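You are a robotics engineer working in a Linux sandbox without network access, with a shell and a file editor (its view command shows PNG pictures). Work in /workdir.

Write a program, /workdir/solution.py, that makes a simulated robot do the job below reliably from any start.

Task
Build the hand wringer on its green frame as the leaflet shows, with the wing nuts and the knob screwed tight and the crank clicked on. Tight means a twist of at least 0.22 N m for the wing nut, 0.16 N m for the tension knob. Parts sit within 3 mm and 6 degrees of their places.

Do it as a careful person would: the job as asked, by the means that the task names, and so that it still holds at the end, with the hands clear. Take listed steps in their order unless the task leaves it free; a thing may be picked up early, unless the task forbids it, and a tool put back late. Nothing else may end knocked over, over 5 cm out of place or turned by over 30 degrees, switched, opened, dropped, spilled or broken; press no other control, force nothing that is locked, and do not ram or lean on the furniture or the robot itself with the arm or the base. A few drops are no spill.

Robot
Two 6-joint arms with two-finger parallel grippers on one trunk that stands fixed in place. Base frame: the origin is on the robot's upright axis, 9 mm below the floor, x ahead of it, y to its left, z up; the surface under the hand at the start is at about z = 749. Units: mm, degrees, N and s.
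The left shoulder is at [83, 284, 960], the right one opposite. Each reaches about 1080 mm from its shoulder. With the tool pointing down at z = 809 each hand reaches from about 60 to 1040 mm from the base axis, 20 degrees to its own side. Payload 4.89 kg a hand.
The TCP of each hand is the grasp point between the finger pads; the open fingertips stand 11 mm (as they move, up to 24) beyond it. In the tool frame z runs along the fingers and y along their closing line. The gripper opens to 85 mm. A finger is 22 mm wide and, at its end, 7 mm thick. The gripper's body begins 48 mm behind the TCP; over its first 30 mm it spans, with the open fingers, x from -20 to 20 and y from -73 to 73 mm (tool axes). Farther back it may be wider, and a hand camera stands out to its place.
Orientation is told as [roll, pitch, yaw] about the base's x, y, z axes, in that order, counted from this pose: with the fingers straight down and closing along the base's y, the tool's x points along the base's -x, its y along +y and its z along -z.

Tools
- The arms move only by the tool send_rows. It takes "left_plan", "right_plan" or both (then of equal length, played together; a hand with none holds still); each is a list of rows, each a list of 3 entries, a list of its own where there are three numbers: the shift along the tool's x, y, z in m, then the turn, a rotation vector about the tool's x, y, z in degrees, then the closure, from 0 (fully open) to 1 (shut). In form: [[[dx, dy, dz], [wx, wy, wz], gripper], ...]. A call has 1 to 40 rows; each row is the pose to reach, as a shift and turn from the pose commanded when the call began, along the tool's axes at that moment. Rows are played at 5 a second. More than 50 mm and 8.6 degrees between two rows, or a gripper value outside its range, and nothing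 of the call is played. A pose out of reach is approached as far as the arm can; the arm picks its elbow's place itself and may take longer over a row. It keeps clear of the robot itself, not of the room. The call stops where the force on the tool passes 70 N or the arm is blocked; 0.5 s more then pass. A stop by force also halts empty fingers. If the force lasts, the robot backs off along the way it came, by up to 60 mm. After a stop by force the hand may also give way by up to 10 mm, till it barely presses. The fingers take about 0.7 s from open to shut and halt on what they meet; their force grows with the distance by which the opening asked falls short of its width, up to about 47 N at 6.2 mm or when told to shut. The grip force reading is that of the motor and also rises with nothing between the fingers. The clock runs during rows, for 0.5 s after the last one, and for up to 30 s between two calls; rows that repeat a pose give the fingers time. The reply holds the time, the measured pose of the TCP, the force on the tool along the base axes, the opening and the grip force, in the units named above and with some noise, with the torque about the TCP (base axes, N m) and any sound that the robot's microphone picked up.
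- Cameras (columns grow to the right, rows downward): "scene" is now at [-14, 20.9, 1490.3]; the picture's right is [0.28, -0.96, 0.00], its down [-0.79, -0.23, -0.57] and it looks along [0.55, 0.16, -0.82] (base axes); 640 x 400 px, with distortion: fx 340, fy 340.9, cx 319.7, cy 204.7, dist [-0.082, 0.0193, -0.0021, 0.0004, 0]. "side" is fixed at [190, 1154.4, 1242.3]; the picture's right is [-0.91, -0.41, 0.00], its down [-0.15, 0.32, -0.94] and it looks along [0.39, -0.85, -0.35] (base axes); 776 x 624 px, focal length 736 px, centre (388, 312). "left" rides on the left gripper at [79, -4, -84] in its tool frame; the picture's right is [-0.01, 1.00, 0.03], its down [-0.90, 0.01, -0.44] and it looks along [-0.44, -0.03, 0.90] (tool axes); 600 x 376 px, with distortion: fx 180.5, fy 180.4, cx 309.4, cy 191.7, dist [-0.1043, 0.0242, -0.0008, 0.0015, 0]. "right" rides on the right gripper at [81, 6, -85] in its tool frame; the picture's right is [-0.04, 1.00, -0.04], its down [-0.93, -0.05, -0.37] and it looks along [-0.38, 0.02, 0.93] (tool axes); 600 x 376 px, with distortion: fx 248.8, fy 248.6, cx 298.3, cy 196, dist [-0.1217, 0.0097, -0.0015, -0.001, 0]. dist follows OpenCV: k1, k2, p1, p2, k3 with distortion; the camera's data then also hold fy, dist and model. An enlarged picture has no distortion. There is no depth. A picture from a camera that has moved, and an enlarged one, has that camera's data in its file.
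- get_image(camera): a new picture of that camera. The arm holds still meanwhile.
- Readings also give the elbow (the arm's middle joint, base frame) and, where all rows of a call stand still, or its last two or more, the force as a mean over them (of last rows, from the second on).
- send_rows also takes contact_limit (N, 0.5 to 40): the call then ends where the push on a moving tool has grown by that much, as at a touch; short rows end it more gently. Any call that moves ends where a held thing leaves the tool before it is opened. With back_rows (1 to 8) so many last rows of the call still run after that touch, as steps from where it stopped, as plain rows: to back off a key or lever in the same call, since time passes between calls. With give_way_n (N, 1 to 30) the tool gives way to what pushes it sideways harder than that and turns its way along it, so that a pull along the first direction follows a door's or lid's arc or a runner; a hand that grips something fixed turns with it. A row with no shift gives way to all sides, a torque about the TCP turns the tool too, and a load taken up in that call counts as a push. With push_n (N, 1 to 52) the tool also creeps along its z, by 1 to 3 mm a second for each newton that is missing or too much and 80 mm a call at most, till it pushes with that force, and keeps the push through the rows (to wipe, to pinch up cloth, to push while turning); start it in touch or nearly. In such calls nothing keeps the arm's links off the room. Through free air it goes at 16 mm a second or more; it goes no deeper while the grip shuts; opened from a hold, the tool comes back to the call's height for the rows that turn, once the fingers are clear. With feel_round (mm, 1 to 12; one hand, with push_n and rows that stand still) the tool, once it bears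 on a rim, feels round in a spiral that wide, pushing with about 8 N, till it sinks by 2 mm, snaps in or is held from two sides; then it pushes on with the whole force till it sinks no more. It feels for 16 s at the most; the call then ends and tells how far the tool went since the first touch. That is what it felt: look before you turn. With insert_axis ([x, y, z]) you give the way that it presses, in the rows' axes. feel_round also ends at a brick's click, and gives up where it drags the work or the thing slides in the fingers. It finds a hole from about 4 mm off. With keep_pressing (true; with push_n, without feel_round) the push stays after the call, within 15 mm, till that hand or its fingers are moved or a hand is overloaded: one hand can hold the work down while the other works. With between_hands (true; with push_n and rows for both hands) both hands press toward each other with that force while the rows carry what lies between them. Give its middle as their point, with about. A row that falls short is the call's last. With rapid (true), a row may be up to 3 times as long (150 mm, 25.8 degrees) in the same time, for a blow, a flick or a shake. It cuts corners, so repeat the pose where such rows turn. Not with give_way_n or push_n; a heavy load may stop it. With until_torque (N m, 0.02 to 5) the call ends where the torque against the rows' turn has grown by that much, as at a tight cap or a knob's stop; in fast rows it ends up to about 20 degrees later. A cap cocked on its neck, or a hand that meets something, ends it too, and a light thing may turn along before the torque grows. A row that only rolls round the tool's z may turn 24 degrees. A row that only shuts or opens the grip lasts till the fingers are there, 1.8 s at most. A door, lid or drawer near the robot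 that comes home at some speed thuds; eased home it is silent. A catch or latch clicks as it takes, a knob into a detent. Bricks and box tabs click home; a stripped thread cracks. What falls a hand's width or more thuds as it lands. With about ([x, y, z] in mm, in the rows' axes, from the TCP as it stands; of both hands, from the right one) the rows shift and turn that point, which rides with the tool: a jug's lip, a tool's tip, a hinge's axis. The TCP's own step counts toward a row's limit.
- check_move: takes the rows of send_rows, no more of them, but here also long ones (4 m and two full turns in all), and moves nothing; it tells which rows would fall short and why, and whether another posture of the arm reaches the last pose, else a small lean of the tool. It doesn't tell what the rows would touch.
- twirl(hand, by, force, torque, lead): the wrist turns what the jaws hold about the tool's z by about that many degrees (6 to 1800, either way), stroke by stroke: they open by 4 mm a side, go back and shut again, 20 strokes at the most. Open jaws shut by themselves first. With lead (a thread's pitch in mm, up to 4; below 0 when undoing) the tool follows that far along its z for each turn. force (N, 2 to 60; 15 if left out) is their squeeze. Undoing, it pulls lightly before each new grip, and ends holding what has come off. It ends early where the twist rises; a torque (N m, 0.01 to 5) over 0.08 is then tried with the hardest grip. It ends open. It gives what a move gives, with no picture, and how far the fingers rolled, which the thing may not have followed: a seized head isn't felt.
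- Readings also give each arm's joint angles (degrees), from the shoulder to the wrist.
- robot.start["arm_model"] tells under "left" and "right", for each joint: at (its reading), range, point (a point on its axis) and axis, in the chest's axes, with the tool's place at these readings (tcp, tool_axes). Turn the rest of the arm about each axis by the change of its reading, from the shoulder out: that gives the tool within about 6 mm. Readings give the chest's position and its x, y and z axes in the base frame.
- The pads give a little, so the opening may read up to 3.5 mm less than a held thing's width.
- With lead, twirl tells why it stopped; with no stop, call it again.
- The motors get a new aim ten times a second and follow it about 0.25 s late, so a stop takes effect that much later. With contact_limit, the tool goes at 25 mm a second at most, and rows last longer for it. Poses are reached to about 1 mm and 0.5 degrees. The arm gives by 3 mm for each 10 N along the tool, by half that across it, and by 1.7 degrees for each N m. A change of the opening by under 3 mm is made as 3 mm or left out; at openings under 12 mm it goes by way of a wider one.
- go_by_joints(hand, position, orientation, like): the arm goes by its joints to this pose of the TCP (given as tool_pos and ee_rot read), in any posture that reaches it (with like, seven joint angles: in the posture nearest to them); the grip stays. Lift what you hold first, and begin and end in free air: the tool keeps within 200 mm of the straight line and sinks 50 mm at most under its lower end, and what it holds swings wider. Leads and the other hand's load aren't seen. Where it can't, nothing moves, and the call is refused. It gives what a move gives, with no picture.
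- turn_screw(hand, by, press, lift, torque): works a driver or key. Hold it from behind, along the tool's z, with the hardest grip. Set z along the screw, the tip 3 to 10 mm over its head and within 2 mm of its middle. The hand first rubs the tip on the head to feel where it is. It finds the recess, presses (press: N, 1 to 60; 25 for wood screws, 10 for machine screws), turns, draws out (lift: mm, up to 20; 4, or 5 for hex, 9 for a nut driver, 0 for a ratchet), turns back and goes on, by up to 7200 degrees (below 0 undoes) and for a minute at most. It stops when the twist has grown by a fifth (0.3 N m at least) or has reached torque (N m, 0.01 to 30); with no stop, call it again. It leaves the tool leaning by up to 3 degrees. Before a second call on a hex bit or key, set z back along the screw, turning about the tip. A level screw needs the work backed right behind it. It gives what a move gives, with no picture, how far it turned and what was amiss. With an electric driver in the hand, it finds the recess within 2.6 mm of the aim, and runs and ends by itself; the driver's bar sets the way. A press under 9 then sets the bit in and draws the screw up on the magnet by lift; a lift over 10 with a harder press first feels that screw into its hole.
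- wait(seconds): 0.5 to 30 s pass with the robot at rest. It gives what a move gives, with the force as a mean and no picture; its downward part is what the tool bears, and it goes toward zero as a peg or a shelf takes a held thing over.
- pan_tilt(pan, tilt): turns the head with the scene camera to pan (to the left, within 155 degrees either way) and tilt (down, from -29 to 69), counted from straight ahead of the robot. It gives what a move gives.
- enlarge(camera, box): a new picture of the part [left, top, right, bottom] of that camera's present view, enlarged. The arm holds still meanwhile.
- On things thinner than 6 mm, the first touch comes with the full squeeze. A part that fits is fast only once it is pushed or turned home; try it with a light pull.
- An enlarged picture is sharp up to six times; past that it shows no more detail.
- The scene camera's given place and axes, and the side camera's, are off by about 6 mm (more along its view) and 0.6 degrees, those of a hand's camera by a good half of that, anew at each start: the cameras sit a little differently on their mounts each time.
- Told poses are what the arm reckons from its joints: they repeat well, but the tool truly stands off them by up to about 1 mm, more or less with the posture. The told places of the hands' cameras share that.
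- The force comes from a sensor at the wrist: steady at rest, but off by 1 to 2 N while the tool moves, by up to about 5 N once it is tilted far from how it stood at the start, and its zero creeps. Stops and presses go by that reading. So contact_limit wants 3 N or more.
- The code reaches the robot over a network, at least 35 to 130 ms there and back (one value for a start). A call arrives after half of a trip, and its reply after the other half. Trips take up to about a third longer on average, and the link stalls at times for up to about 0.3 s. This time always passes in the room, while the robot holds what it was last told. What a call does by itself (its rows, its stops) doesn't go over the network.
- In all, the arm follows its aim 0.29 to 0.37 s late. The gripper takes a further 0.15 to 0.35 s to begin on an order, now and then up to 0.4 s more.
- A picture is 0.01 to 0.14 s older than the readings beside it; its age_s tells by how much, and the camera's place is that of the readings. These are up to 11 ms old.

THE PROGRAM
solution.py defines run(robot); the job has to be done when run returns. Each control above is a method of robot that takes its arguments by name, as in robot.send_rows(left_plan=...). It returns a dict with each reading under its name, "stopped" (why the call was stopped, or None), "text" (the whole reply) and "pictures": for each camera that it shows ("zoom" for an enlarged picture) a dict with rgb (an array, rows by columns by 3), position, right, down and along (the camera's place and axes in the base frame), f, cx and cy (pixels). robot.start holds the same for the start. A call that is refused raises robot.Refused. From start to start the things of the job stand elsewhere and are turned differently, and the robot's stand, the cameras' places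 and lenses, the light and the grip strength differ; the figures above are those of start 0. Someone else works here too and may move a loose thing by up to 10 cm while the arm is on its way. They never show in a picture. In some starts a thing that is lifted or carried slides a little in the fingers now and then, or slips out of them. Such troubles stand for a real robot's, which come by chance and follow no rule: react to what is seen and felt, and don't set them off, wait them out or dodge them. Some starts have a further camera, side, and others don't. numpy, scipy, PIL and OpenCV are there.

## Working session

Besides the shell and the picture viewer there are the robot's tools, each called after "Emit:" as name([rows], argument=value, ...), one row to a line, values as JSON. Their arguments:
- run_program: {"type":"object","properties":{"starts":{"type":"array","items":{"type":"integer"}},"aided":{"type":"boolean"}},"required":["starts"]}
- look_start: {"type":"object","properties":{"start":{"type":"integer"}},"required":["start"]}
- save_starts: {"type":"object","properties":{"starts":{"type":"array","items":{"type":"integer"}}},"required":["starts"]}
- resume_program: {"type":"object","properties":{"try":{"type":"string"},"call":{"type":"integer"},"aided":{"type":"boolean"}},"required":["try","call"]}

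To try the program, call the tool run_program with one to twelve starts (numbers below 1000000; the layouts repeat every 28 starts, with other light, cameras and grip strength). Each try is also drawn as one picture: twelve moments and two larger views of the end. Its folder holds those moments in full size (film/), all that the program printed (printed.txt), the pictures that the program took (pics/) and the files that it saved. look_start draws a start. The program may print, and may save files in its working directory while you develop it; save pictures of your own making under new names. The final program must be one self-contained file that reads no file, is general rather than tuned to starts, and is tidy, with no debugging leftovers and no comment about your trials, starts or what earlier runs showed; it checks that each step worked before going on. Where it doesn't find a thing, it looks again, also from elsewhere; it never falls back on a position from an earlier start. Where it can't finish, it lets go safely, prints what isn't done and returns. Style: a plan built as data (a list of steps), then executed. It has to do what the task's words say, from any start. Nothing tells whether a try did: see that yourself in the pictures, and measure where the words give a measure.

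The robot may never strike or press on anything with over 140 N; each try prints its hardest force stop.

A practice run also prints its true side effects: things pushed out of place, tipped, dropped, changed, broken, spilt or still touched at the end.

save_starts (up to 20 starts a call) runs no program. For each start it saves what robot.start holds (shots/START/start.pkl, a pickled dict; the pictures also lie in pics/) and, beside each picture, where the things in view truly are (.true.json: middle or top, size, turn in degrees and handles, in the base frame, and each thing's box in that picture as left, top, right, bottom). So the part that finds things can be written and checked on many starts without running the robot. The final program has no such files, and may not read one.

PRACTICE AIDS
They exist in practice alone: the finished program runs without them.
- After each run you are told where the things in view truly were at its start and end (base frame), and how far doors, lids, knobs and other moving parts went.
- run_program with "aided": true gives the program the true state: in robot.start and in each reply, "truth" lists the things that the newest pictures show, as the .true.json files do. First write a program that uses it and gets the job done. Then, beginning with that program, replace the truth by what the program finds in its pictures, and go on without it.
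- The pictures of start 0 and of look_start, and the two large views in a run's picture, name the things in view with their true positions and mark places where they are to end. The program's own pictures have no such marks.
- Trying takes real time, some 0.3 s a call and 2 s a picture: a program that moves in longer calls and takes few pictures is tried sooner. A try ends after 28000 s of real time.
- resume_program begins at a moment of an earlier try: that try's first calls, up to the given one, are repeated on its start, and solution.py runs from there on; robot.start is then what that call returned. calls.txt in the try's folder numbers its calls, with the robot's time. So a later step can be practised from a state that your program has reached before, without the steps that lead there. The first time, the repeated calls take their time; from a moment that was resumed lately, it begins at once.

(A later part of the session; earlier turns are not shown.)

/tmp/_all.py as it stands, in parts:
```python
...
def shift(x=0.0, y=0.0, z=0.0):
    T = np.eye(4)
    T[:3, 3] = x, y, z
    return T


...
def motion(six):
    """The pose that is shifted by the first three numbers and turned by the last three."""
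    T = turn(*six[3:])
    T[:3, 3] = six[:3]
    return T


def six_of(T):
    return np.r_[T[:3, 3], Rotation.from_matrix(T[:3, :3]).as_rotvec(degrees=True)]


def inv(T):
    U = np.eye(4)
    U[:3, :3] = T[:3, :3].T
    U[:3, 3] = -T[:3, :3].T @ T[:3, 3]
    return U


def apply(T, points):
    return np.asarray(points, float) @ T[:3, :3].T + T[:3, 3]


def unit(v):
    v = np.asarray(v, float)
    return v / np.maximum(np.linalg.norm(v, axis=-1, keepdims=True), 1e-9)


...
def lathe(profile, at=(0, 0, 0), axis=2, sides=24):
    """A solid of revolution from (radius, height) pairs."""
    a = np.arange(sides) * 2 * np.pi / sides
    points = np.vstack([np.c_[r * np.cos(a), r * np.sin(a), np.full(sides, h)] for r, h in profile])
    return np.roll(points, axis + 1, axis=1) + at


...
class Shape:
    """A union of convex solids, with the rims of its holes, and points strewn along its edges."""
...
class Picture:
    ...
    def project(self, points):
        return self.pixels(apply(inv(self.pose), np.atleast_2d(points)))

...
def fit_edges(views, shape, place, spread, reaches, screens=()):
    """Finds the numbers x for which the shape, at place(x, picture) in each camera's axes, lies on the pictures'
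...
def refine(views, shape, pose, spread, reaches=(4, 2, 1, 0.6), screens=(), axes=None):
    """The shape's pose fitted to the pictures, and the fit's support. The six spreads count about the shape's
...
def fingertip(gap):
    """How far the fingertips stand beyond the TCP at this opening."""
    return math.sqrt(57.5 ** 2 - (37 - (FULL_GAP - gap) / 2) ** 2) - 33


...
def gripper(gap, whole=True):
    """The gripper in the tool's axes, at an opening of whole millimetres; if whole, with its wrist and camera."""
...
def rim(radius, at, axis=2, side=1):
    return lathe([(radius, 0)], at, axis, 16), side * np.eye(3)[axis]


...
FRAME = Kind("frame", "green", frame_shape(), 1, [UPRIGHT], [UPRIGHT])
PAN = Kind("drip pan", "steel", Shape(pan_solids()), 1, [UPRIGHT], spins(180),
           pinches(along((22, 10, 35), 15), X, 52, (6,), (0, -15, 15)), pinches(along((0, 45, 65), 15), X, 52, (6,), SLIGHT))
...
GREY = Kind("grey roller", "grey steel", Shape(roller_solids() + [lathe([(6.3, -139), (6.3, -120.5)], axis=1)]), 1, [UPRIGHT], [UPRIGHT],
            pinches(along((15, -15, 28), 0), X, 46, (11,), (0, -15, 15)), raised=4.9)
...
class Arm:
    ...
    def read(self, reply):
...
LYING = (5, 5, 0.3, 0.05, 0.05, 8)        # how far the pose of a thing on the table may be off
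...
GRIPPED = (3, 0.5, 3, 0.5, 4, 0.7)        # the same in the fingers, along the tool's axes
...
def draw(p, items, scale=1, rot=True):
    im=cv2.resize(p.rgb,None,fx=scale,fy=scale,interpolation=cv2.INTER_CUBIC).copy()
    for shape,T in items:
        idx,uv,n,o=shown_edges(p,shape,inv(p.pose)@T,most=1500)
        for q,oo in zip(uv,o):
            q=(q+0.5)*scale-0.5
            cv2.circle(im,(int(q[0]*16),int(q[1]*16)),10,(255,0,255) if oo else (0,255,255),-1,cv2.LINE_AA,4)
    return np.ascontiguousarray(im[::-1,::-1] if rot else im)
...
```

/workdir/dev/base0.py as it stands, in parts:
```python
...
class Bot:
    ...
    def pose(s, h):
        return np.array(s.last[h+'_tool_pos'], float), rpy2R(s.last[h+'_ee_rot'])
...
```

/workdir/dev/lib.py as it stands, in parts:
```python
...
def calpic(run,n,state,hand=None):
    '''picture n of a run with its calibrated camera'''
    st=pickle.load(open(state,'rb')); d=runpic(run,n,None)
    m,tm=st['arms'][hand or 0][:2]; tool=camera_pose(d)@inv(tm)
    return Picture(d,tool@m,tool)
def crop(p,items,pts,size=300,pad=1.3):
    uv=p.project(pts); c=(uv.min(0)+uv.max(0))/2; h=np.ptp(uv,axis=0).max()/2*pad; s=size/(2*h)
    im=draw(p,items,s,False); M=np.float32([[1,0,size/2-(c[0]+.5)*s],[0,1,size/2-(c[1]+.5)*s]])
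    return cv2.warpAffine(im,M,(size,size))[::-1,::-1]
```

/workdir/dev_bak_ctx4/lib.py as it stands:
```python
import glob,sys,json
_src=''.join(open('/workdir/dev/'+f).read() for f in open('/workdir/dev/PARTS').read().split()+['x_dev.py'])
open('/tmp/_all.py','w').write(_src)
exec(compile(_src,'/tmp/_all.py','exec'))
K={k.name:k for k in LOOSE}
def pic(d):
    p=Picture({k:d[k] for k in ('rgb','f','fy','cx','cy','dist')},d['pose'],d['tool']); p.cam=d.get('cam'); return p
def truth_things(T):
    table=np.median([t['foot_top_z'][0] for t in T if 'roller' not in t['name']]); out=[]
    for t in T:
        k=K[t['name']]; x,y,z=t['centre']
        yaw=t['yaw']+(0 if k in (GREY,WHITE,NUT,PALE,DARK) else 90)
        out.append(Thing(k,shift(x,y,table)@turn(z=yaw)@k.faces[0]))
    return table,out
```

View /tmp/a.png

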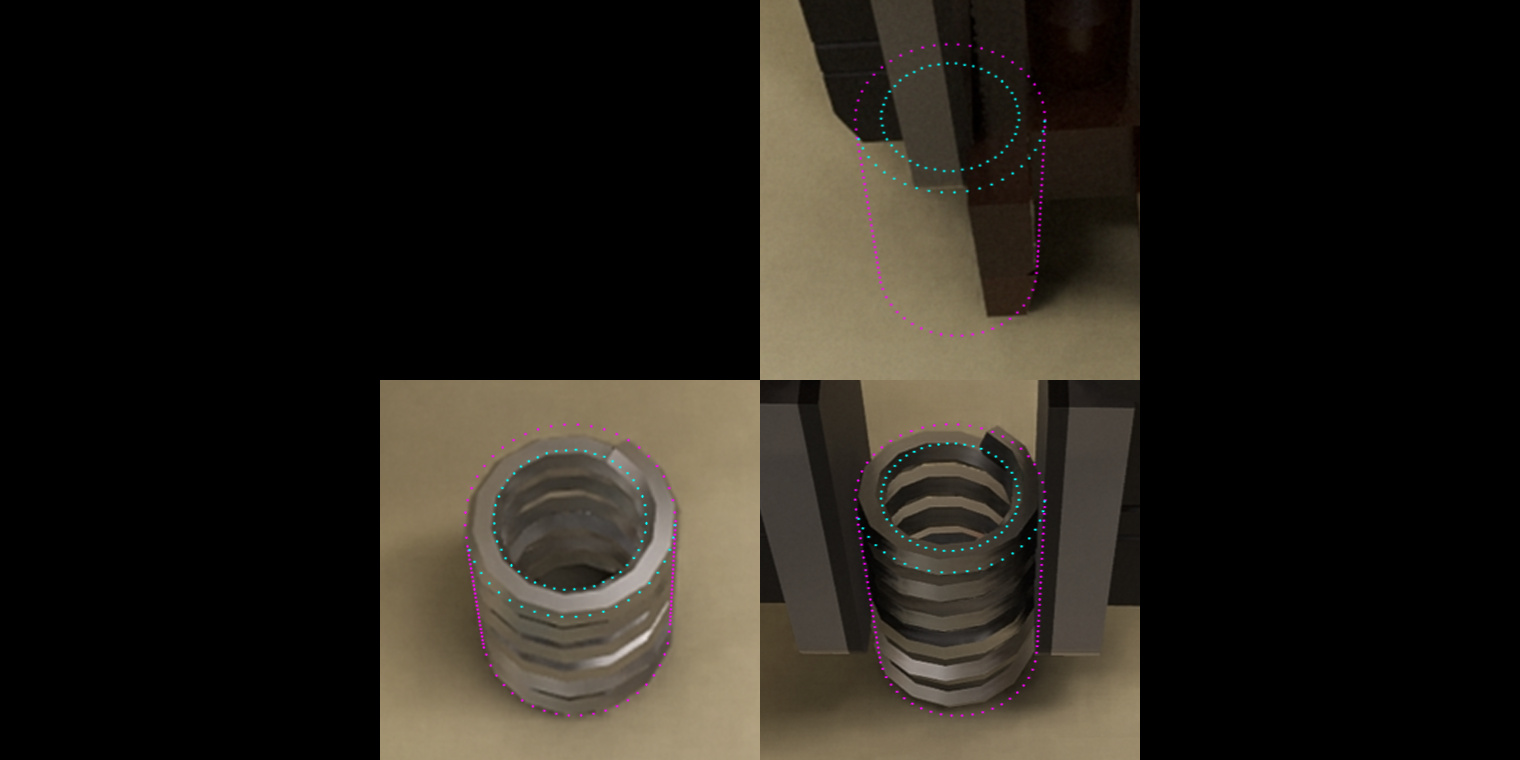

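```bash
cd /workdir/dev && cat > /tmp/t1.py <<'EOF'
exec(open('/workdir/dev/lib.py').read())
S='/workdir/runs/013_start0/state_cal.pkl'
st=pickle.load(open('/workdir/runs/028_start0/state_6.pkl','rb'))
sp=[p for n,p,s in st['things'] if n=='coil spring']; fr=[p for n,p,s in st['things'] if n=='frame'][0]
P={n:calpic('028',n,S) for n in (197,201,204,213,215,219,223,230)}
def test(shape,show=False):
    out=[];ims=[]
    for a,b,c,d,y in ((197,201,204,213,105),(215,219,223,230,-105)):
        T=min(sp,key=lambda T:np.linalg.norm(P[a].project(T[:3,3])-[300,188]))
        g=[(gripper(19,False),P[b].tool)]
        T1,s1=refine([P[a]],shape,T,LYING,(4,3,2,1,.6))
        T2,s2=refine([P[b]],shape,T1,LYING,(3,2,1,.6),g)
        L=inv(P[b].tool)@T2
        T3,s3=refine([P[c]],shape,P[c].tool@L,GRIPPED,(3,2,1,.6),[(gripper(19,False),P[c].tool)],P[c].tool)
        T4,s4=refine([P[d]],shape,fr@shift(0,y,151),(2,2,3,2,2,2),(3,2,1,.6),[(FRAME.shape,fr)])
        print('  ',np.round([s1,s2,s3,s4],2),(T2-T1)[:3,3],apply(inv(P[c].tool)@T3,shape.centre)-apply(L,shape.centre),six_of(inv(fr@shift(0,y,151))@T4))
        for n,T in ((a,T1),(b,T2),(c,T3),(d,T4)): ims.append(crop(P[n],[(shape,T)],apply(T,shape.corners),380))
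    if show: Image.fromarray(np.vstack([np.hstack(ims[:4]),np.hstack(ims[4:])])).save('/tmp/a.png')
for R,z0,z1,ri in ((9.3,.5,27,6.8),(9.0,1,27,6.8),(8.9,1,27,6.6),(8.8,1,27,6.6)):
    print(R,z0,z1,ri); test(Shape([lathe([(R,z0),(R,z1)])],[rim(ri,(0,0,z1))],step=1.0),R==8.9)
EOF
python3 /tmp/t1.py
```

```text
9.3 0.5 27 6.8
   [0.75 0.69 0.75 0.91] [ 0.62  0.06 -0.44] [-2.41  0.1   2.8 ] [-0.48  0.09  2.26  0.38 -5.17 -0.25]
   [0.65 0.77 0.71 0.98] [-1.38 -0.02 -0.18] [-4.23  0.41  4.6 ] [-0.67  0.43  3.91  0.14 -2.43 -1.  ]
9.0 1 27 6.8
   [0.65 0.69 0.82 0.92] [ 0.04 -0.03 -0.16] [-2.08  0.04  2.71] [-2.94 -0.01  6.98  0.48 -4.95 -0.7 ]
   [0.56 0.82 0.71 0.98] [-1.63 -0.11 -0.23] [-2.02  0.16  2.11] [-2.54  0.25  8.5   0.02 -1.83 -1.12]
8.9 1 27 6.6
   [0.56 0.78 0.77 0.83] [-0.18  0.16  0.04] [-1.44  0.09  1.73] [ 1.06 -0.48 -1.65  0.41 -3.58  1.03]
   [0.68 0.8  0.77 0.99] [-1.41 -0.05 -0.27] [-2.5   0.15  2.11] [-3.14  0.21 10.52  0.15 -2.44 -1.39]
8.8 1 27 6.6
   [0.61 0.72 0.75 0.81] [-0.05 -0.07  0.04] [-0.74  0.1   1.09] [ 0.36 -0.49 -0.2   0.53 -4.1   0.7 ]
   [0.68 0.78 0.71 1.  ] [-1.54 -0.27 -0.11] [-2.4   0.24  2.09] [-3.74  0.14 12.12  0.08 -2.34 -1.09]
```

View /tmp/a.png

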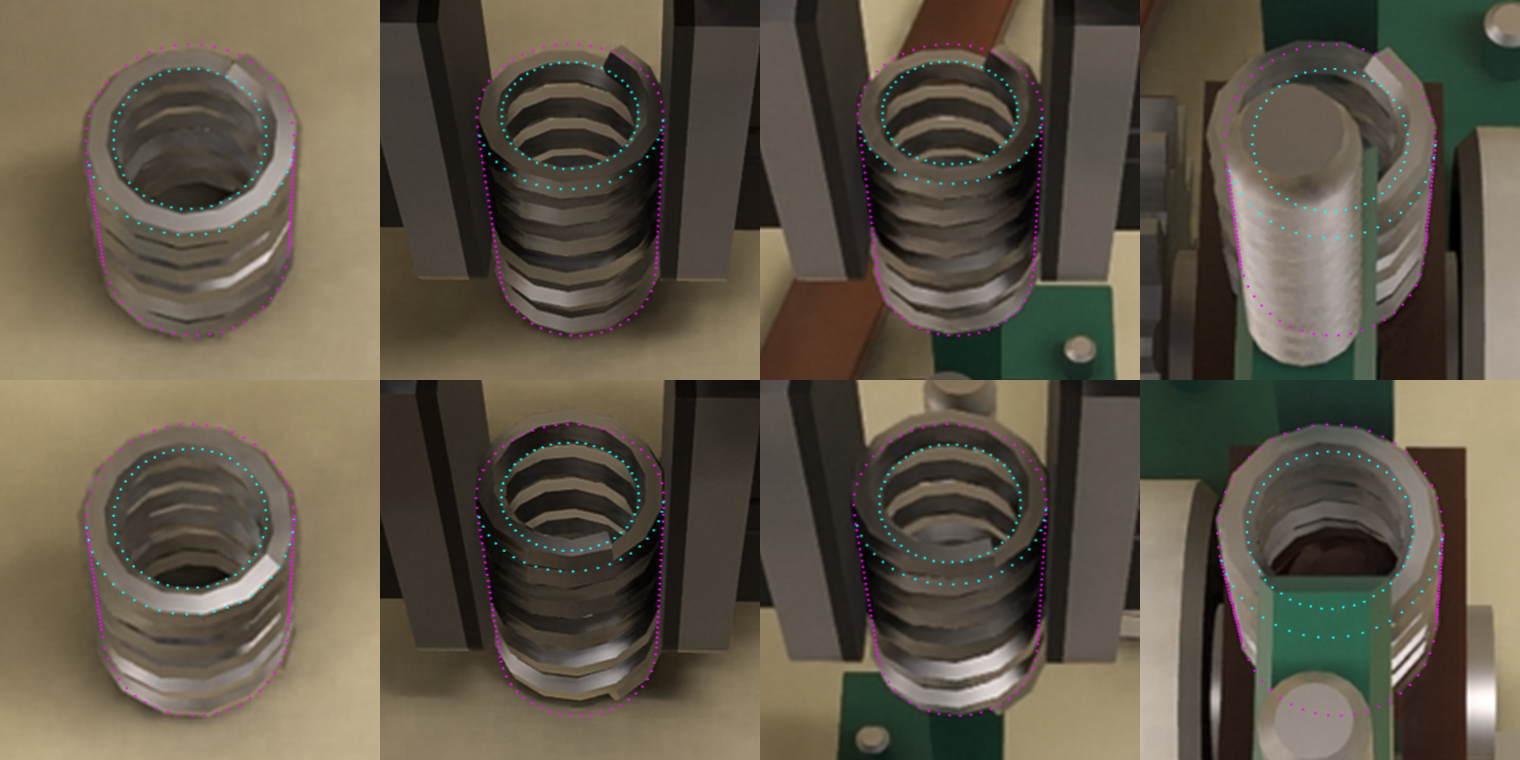

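```bash
cd /workdir/dev && cat > /tmp/t2.py <<'EOF'
exec(open('/workdir/dev/lib.py').read())
S='/workdir/runs/013_start0/state_cal.pkl'
st=pickle.load(open(S,'rb'))
T=[p for n,p,s in st['things'] if n=='drip pan'][0]; fr=[p for n,p,s in st['things'] if n=='frame'][0]
P={n:calpic('028',n,S) for n in (30,35,39,49)}
def rr(a,b,r,z,n=3):
    t=np.radians(np.linspace(0,90,n)); q=np.c_[a-r+r*np.cos(t),b-r+r*np.sin(t),np.full(n,z)]
    return np.vstack([q,q[::-1]*[-1,1,1],q*[-1,-1,1],q[::-1]*[1,-1,1]])
def test(shape,show=False):
        ims=[]; a,b,c,d=30,35,39,49
        g=[(gripper(52,False),P[b].tool)]
        T1,s1=refine([P[a]],shape,T,LYING,(4,3,2,1,.6),[(gripper(65,False),P[a].tool)])
        T2,s2=refine([P[b]],shape,T1,LYING,(3,2,1,.6),g)
        L=inv(P[b].tool)@T2
        T3,s3=refine([P[c]],shape,P[c].tool@L,GRIPPED,(3,2,1,.6),[(gripper(52,False),P[c].tool)],P[c].tool)
        T4,s4=refine([P[d]],shape,fr@shift(0,0,8),(2,2,3,2,2,2),(3,2,1,.6),[(FRAME.shape,fr),(gripper(65,False),P[d].tool)])
        print('  ',np.round([s1,s2,s3,s4],2),(T2-T1)[:3,3],six_of(inv(P[c].tool@L)@T3),six_of(inv(fr@shift(0,0,8))@T4))
        for n,U in ((a,T1),(b,T2),(c,T3),(d,T4)): ims.append(draw(P[n],[(shape,U)],1.3))
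        if show: Image.fromarray(np.vstack([np.hstack(ims[:2]),np.hstack(ims[2:])])).save('/tmp/a.png')
test(PAN.shape)
for a,b,h,w,ch in ((25.8,85.8,21.6,2,1.5),(26,86,21.5,2,2),(25.8,85.8,21.3,1.8,1),(25.9,85.9,22,2,0.1)):
    print(a,b,h,w,ch); test(Shape([np.vstack([rr(a,b,6,h),rr(a,b,6,ch),rr(a-ch,b-ch,6-ch,0)])],[(rr(a-w,b-w,6-w,h),Z)]),ch==2)
EOF
sed -i 's/ims.append(draw(P\[n\],\[(shape,U)\],1.3))/ims.append(cv2.resize(draw(P[n],[(shape,U)],1.3),(780,488)))/' /tmp/t2.py; python3 /tmp/t2.py
```

```text
   [0.58 0.57 0.68 0.89] [-0.61  0.49 -0.32] [-0.35 -0.27 -0.15  0.26  1.71 -0.06] [-1.93  0.22  2.24 -0.72  6.26  0.23]
25.8 85.8 21.6 2 1.5
   [0.95 0.92 0.78 0.98] [-0.49 -0.09  0.15] [ 0.02 -0.02 -0.38 -0.06  0.01 -0.14] [ 0.16  0.04  0.69 -0.3  -0.2   0.29]
26 86 21.5 2 2
   [0.94 0.96 0.8  0.98] [-0.41  0.21 -0.04] [-0.01 -0.03 -0.45  0.1  -0.02 -0.15] [ 0.1   0.2  -0.33  0.17  0.02  0.29]
25.8 85.8 21.3 1.8 1
   [0.92 0.94 0.82 0.97] [-0.6   0.27 -0.04] [ 0.16 -0.44  0.    0.07 -0.07  0.02] [ 0.29  0.21  0.52 -0.02 -0.58  0.29]
25.9 85.9 22 2 0.1
   [0.94 0.94 0.79 0.98] [-0.41  0.28 -0.22] [-0.   -0.05 -0.48  0.01  0.   -0.14] [ 0.11  0.13 -0.26 -0.05 -0.02  0.28]
```

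View /tmp/a.png

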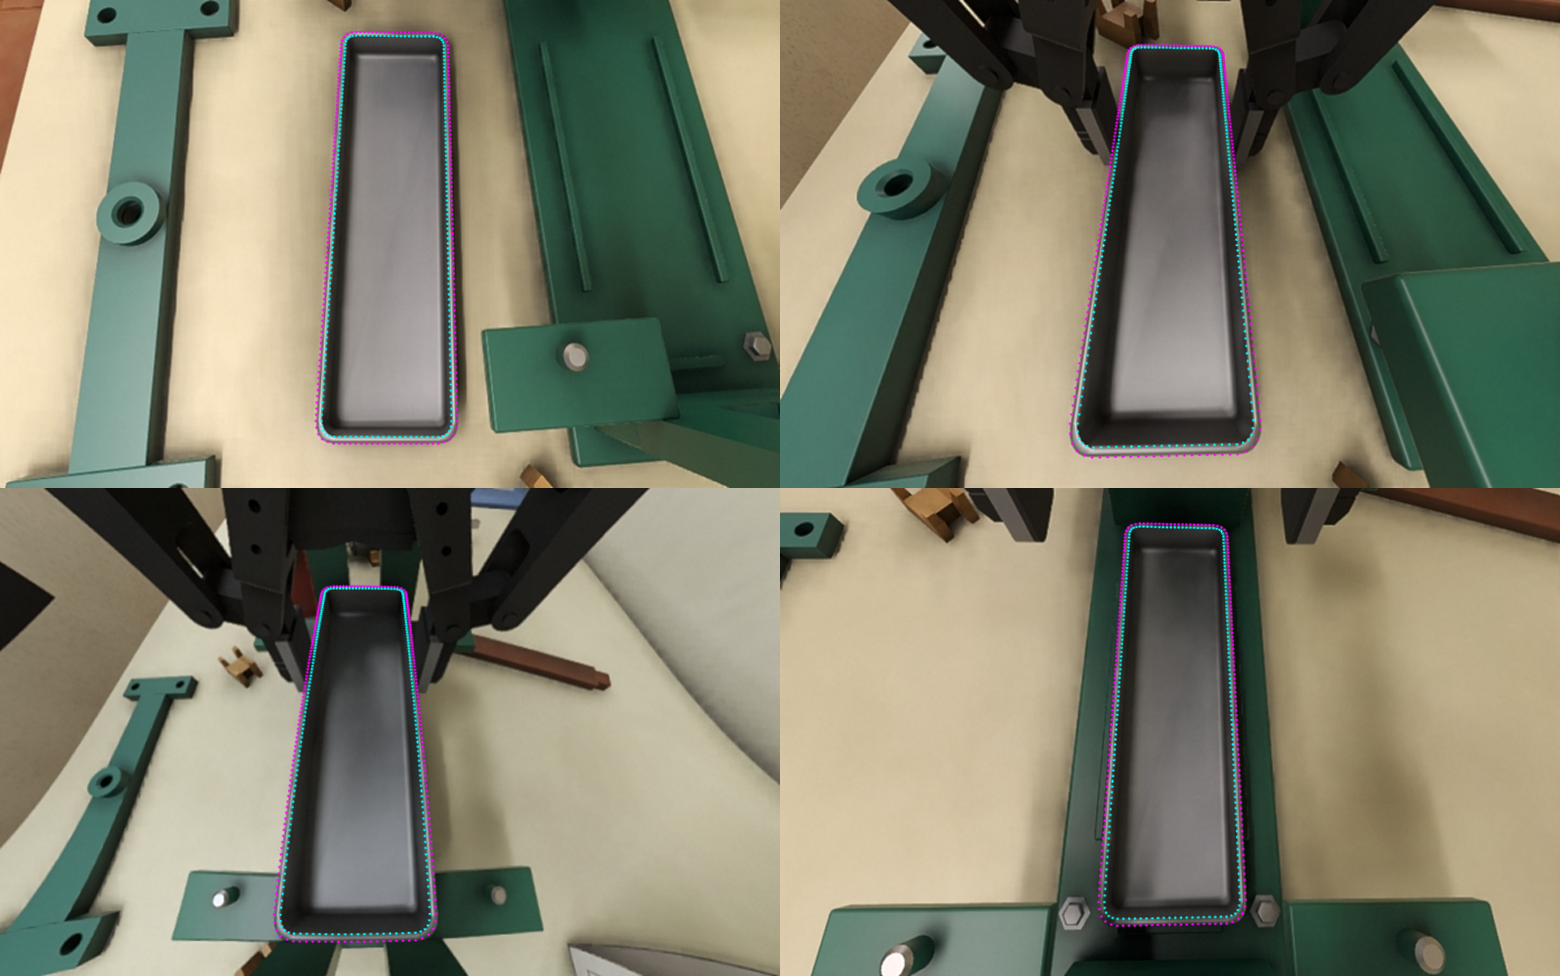

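```bash
cd /workdir/dev && cat > /tmp/t3.py <<'EOF'
exec(open('/workdir/dev/lib.py').read())
S='/workdir/runs/013_start0/state_cal.pkl'
def inhand(p,shape,L,gap,vague,sx=1,starts=((0,0),(0,-5),(0,5),(4,0),(4,-8),(4,8))):
    pad=shift(z=fingertip(gap)-6); ray=unit(apply(inv(p.pose)@p.tool,pad[:3,3])); out=[]
    for dz,pitch in starts:
        x0=np.array([0,0,dz,0,pitch,0])
        place=lambda x,q: shift(*ray*x[6])@inv(q.pose)@q.tool@pad@motion(x0+x[:6])@inv(pad)@L
        x,e,s=fit_edges([p],shape,place,(sx,.5,3,.5,5,.7,vague),(4,3,2,1,.6),[(gripper(round(gap),False),p.tool)])
        print('   ',dz,pitch,round(s,2),x0+x[:6],round(x[6],2),e[[0,2,4]]); out.append((s,p.pose@place(x,p)))
    return max(out,key=lambda o:o[0])[1]
st=pickle.load(open(S,'rb')); T=[p for n,p,s in st['things'] if n=='grey roller'][0]
a,b,c=[calpic('028',n,S) for n in (121,125,129)]
T,s=refine([a],GREY.shape,T,LYING,(10,7,4,3,2,1,.6)); T,s2=refine([b],GREY.shape,T,LYING,(3,2,1,.6),[(gripper(46,False),b.tool)]); L=inv(b.tool)@T; print(s,s2,six_of(L))
U=inhand(c,GREY.shape,L,46,1)
Image.fromarray(np.hstack([draw(b,[(GREY.shape,T)],1.4),draw(c,[(GREY.shape,U)],1.4)])).save('/tmp/a.png')
st=pickle.load(open('/workdir/runs/028_start0/state_6.pkl','rb')); sp=[p for n,p,s in st['things'] if n=='coil spring']
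sh=Shape([lathe([(9.1,1),(9.1,27)])],[rim(6.7,(0,0,27))],step=1.0)
for ns in ((197,201,204),(215,219,223)):
    a,b,c=[calpic('028',n,S) for n in ns]
    T=min(sp,key=lambda T:np.linalg.norm(a.project(T[:3,3])-[300,188]))
    T,s=refine([a],sh,T,LYING,(4,3,2,1,.6)); T,s2=refine([b],sh,T,LYING,(3,2,1,.6),[(gripper(19,False),b.tool)]); L=inv(b.tool)@T; print(s,s2,six_of(L))
    inhand(c,sh,L,18.6,6)
EOF
python3 /tmp/t3.py
```

```text
0.8842465110381936 0.8722661175538222 [  15.23   -0.02   10.16 -127.24 -127.28   -0.12]
    0 0 0.71 [ 2.16 -0.01  4.24  0.05 -3.85  0.07] -0.99 [0.56 0.68 0.23]
    0 -5 0.8 [ 0.02 -0.05  3.59  0.01 -3.45  0.09] 0.29 [0.53 0.68 0.2 ]
    0 5 0.56 [ 0.55  0.77 -0.47  0.07  0.44  0.81] -0.26 [0.56 0.73 0.31]
    4 0 0.8 [-0.12 -0.04  3.81  0.01 -3.44  0.08] 0.05 [0.53 0.68 0.2 ]
    4 -8 0.8 [-0.11 -0.04  3.82  0.01 -3.46  0.09] 0.05 [0.53 0.68 0.2 ]
    4 8 0.7 [ 1.58 -0.    4.33  0.05 -3.69  0.08] -0.97 [0.54 0.68 0.22]
0.7529835506466195 0.7294877596064572 [  -0.87    0.44   36.85  -91.13 -155.17    0.34]
    0 0 0.78 [-0.17 -0.1   0.14 -0.46  2.39  0.2 ] 3.54 [0.89 1.13 0.42]
    0 -5 0.79 [-0.15 -0.09  0.17 -0.42  2.15  0.2 ] 3.45 [0.89 1.13 0.43]
    0 5 0.77 [-0.17 -0.1   0.13 -0.47  2.54  0.21] 3.6 [0.89 1.13 0.41]
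    4 0 0.81 [-0.17 -0.04  3.09 -0.68 -6.94 -0.09] 0.64 [0.89 1.13 0.39]
    4 -8 0.81 [-0.17 -0.04  3.09 -0.69 -7.02 -0.08] 0.62 [0.89 1.13 0.39]
    4 8 0.61 [-0.49  0.41  2.51 -0.37  0.38  0.02] 8.51 [0.89 1.13 0.46]
0.6624955179929115 0.7953471122116988 [  0.89   0.3   36.26 -91.16 155.2   -0.34]
    0 0 0.77 [-0.28  0.09 -0.48 -0.52 -4.05  0.03] 5.23 [0.89 1.13 0.46]
    0 -5 0.82 [ -0.19  -0.04  -0.57  -0.32 -10.59  -0.07] 2.2 [0.89 1.13 0.43]
    0 5 0.64 [-0.5  -0.16 -0.48 -0.32 -0.64 -0.  ] 8.6 [0.89 1.13 0.53]
    4 0 0.47 [-0.57  0.1   3.62 -0.15 -8.45 -0.04] 11.96 [0.89 1.13 0.56]
    4 -8 0.73 [ -0.22  -0.07   3.43  -0.57 -16.74  -0.21] 2.63 [0.89 1.13 0.52]
    4 8 0.57 [ 0.12  0.16  5.03 -0.36  5.56 -0.03] 1.47 [0.89 1.13 0.65]
```

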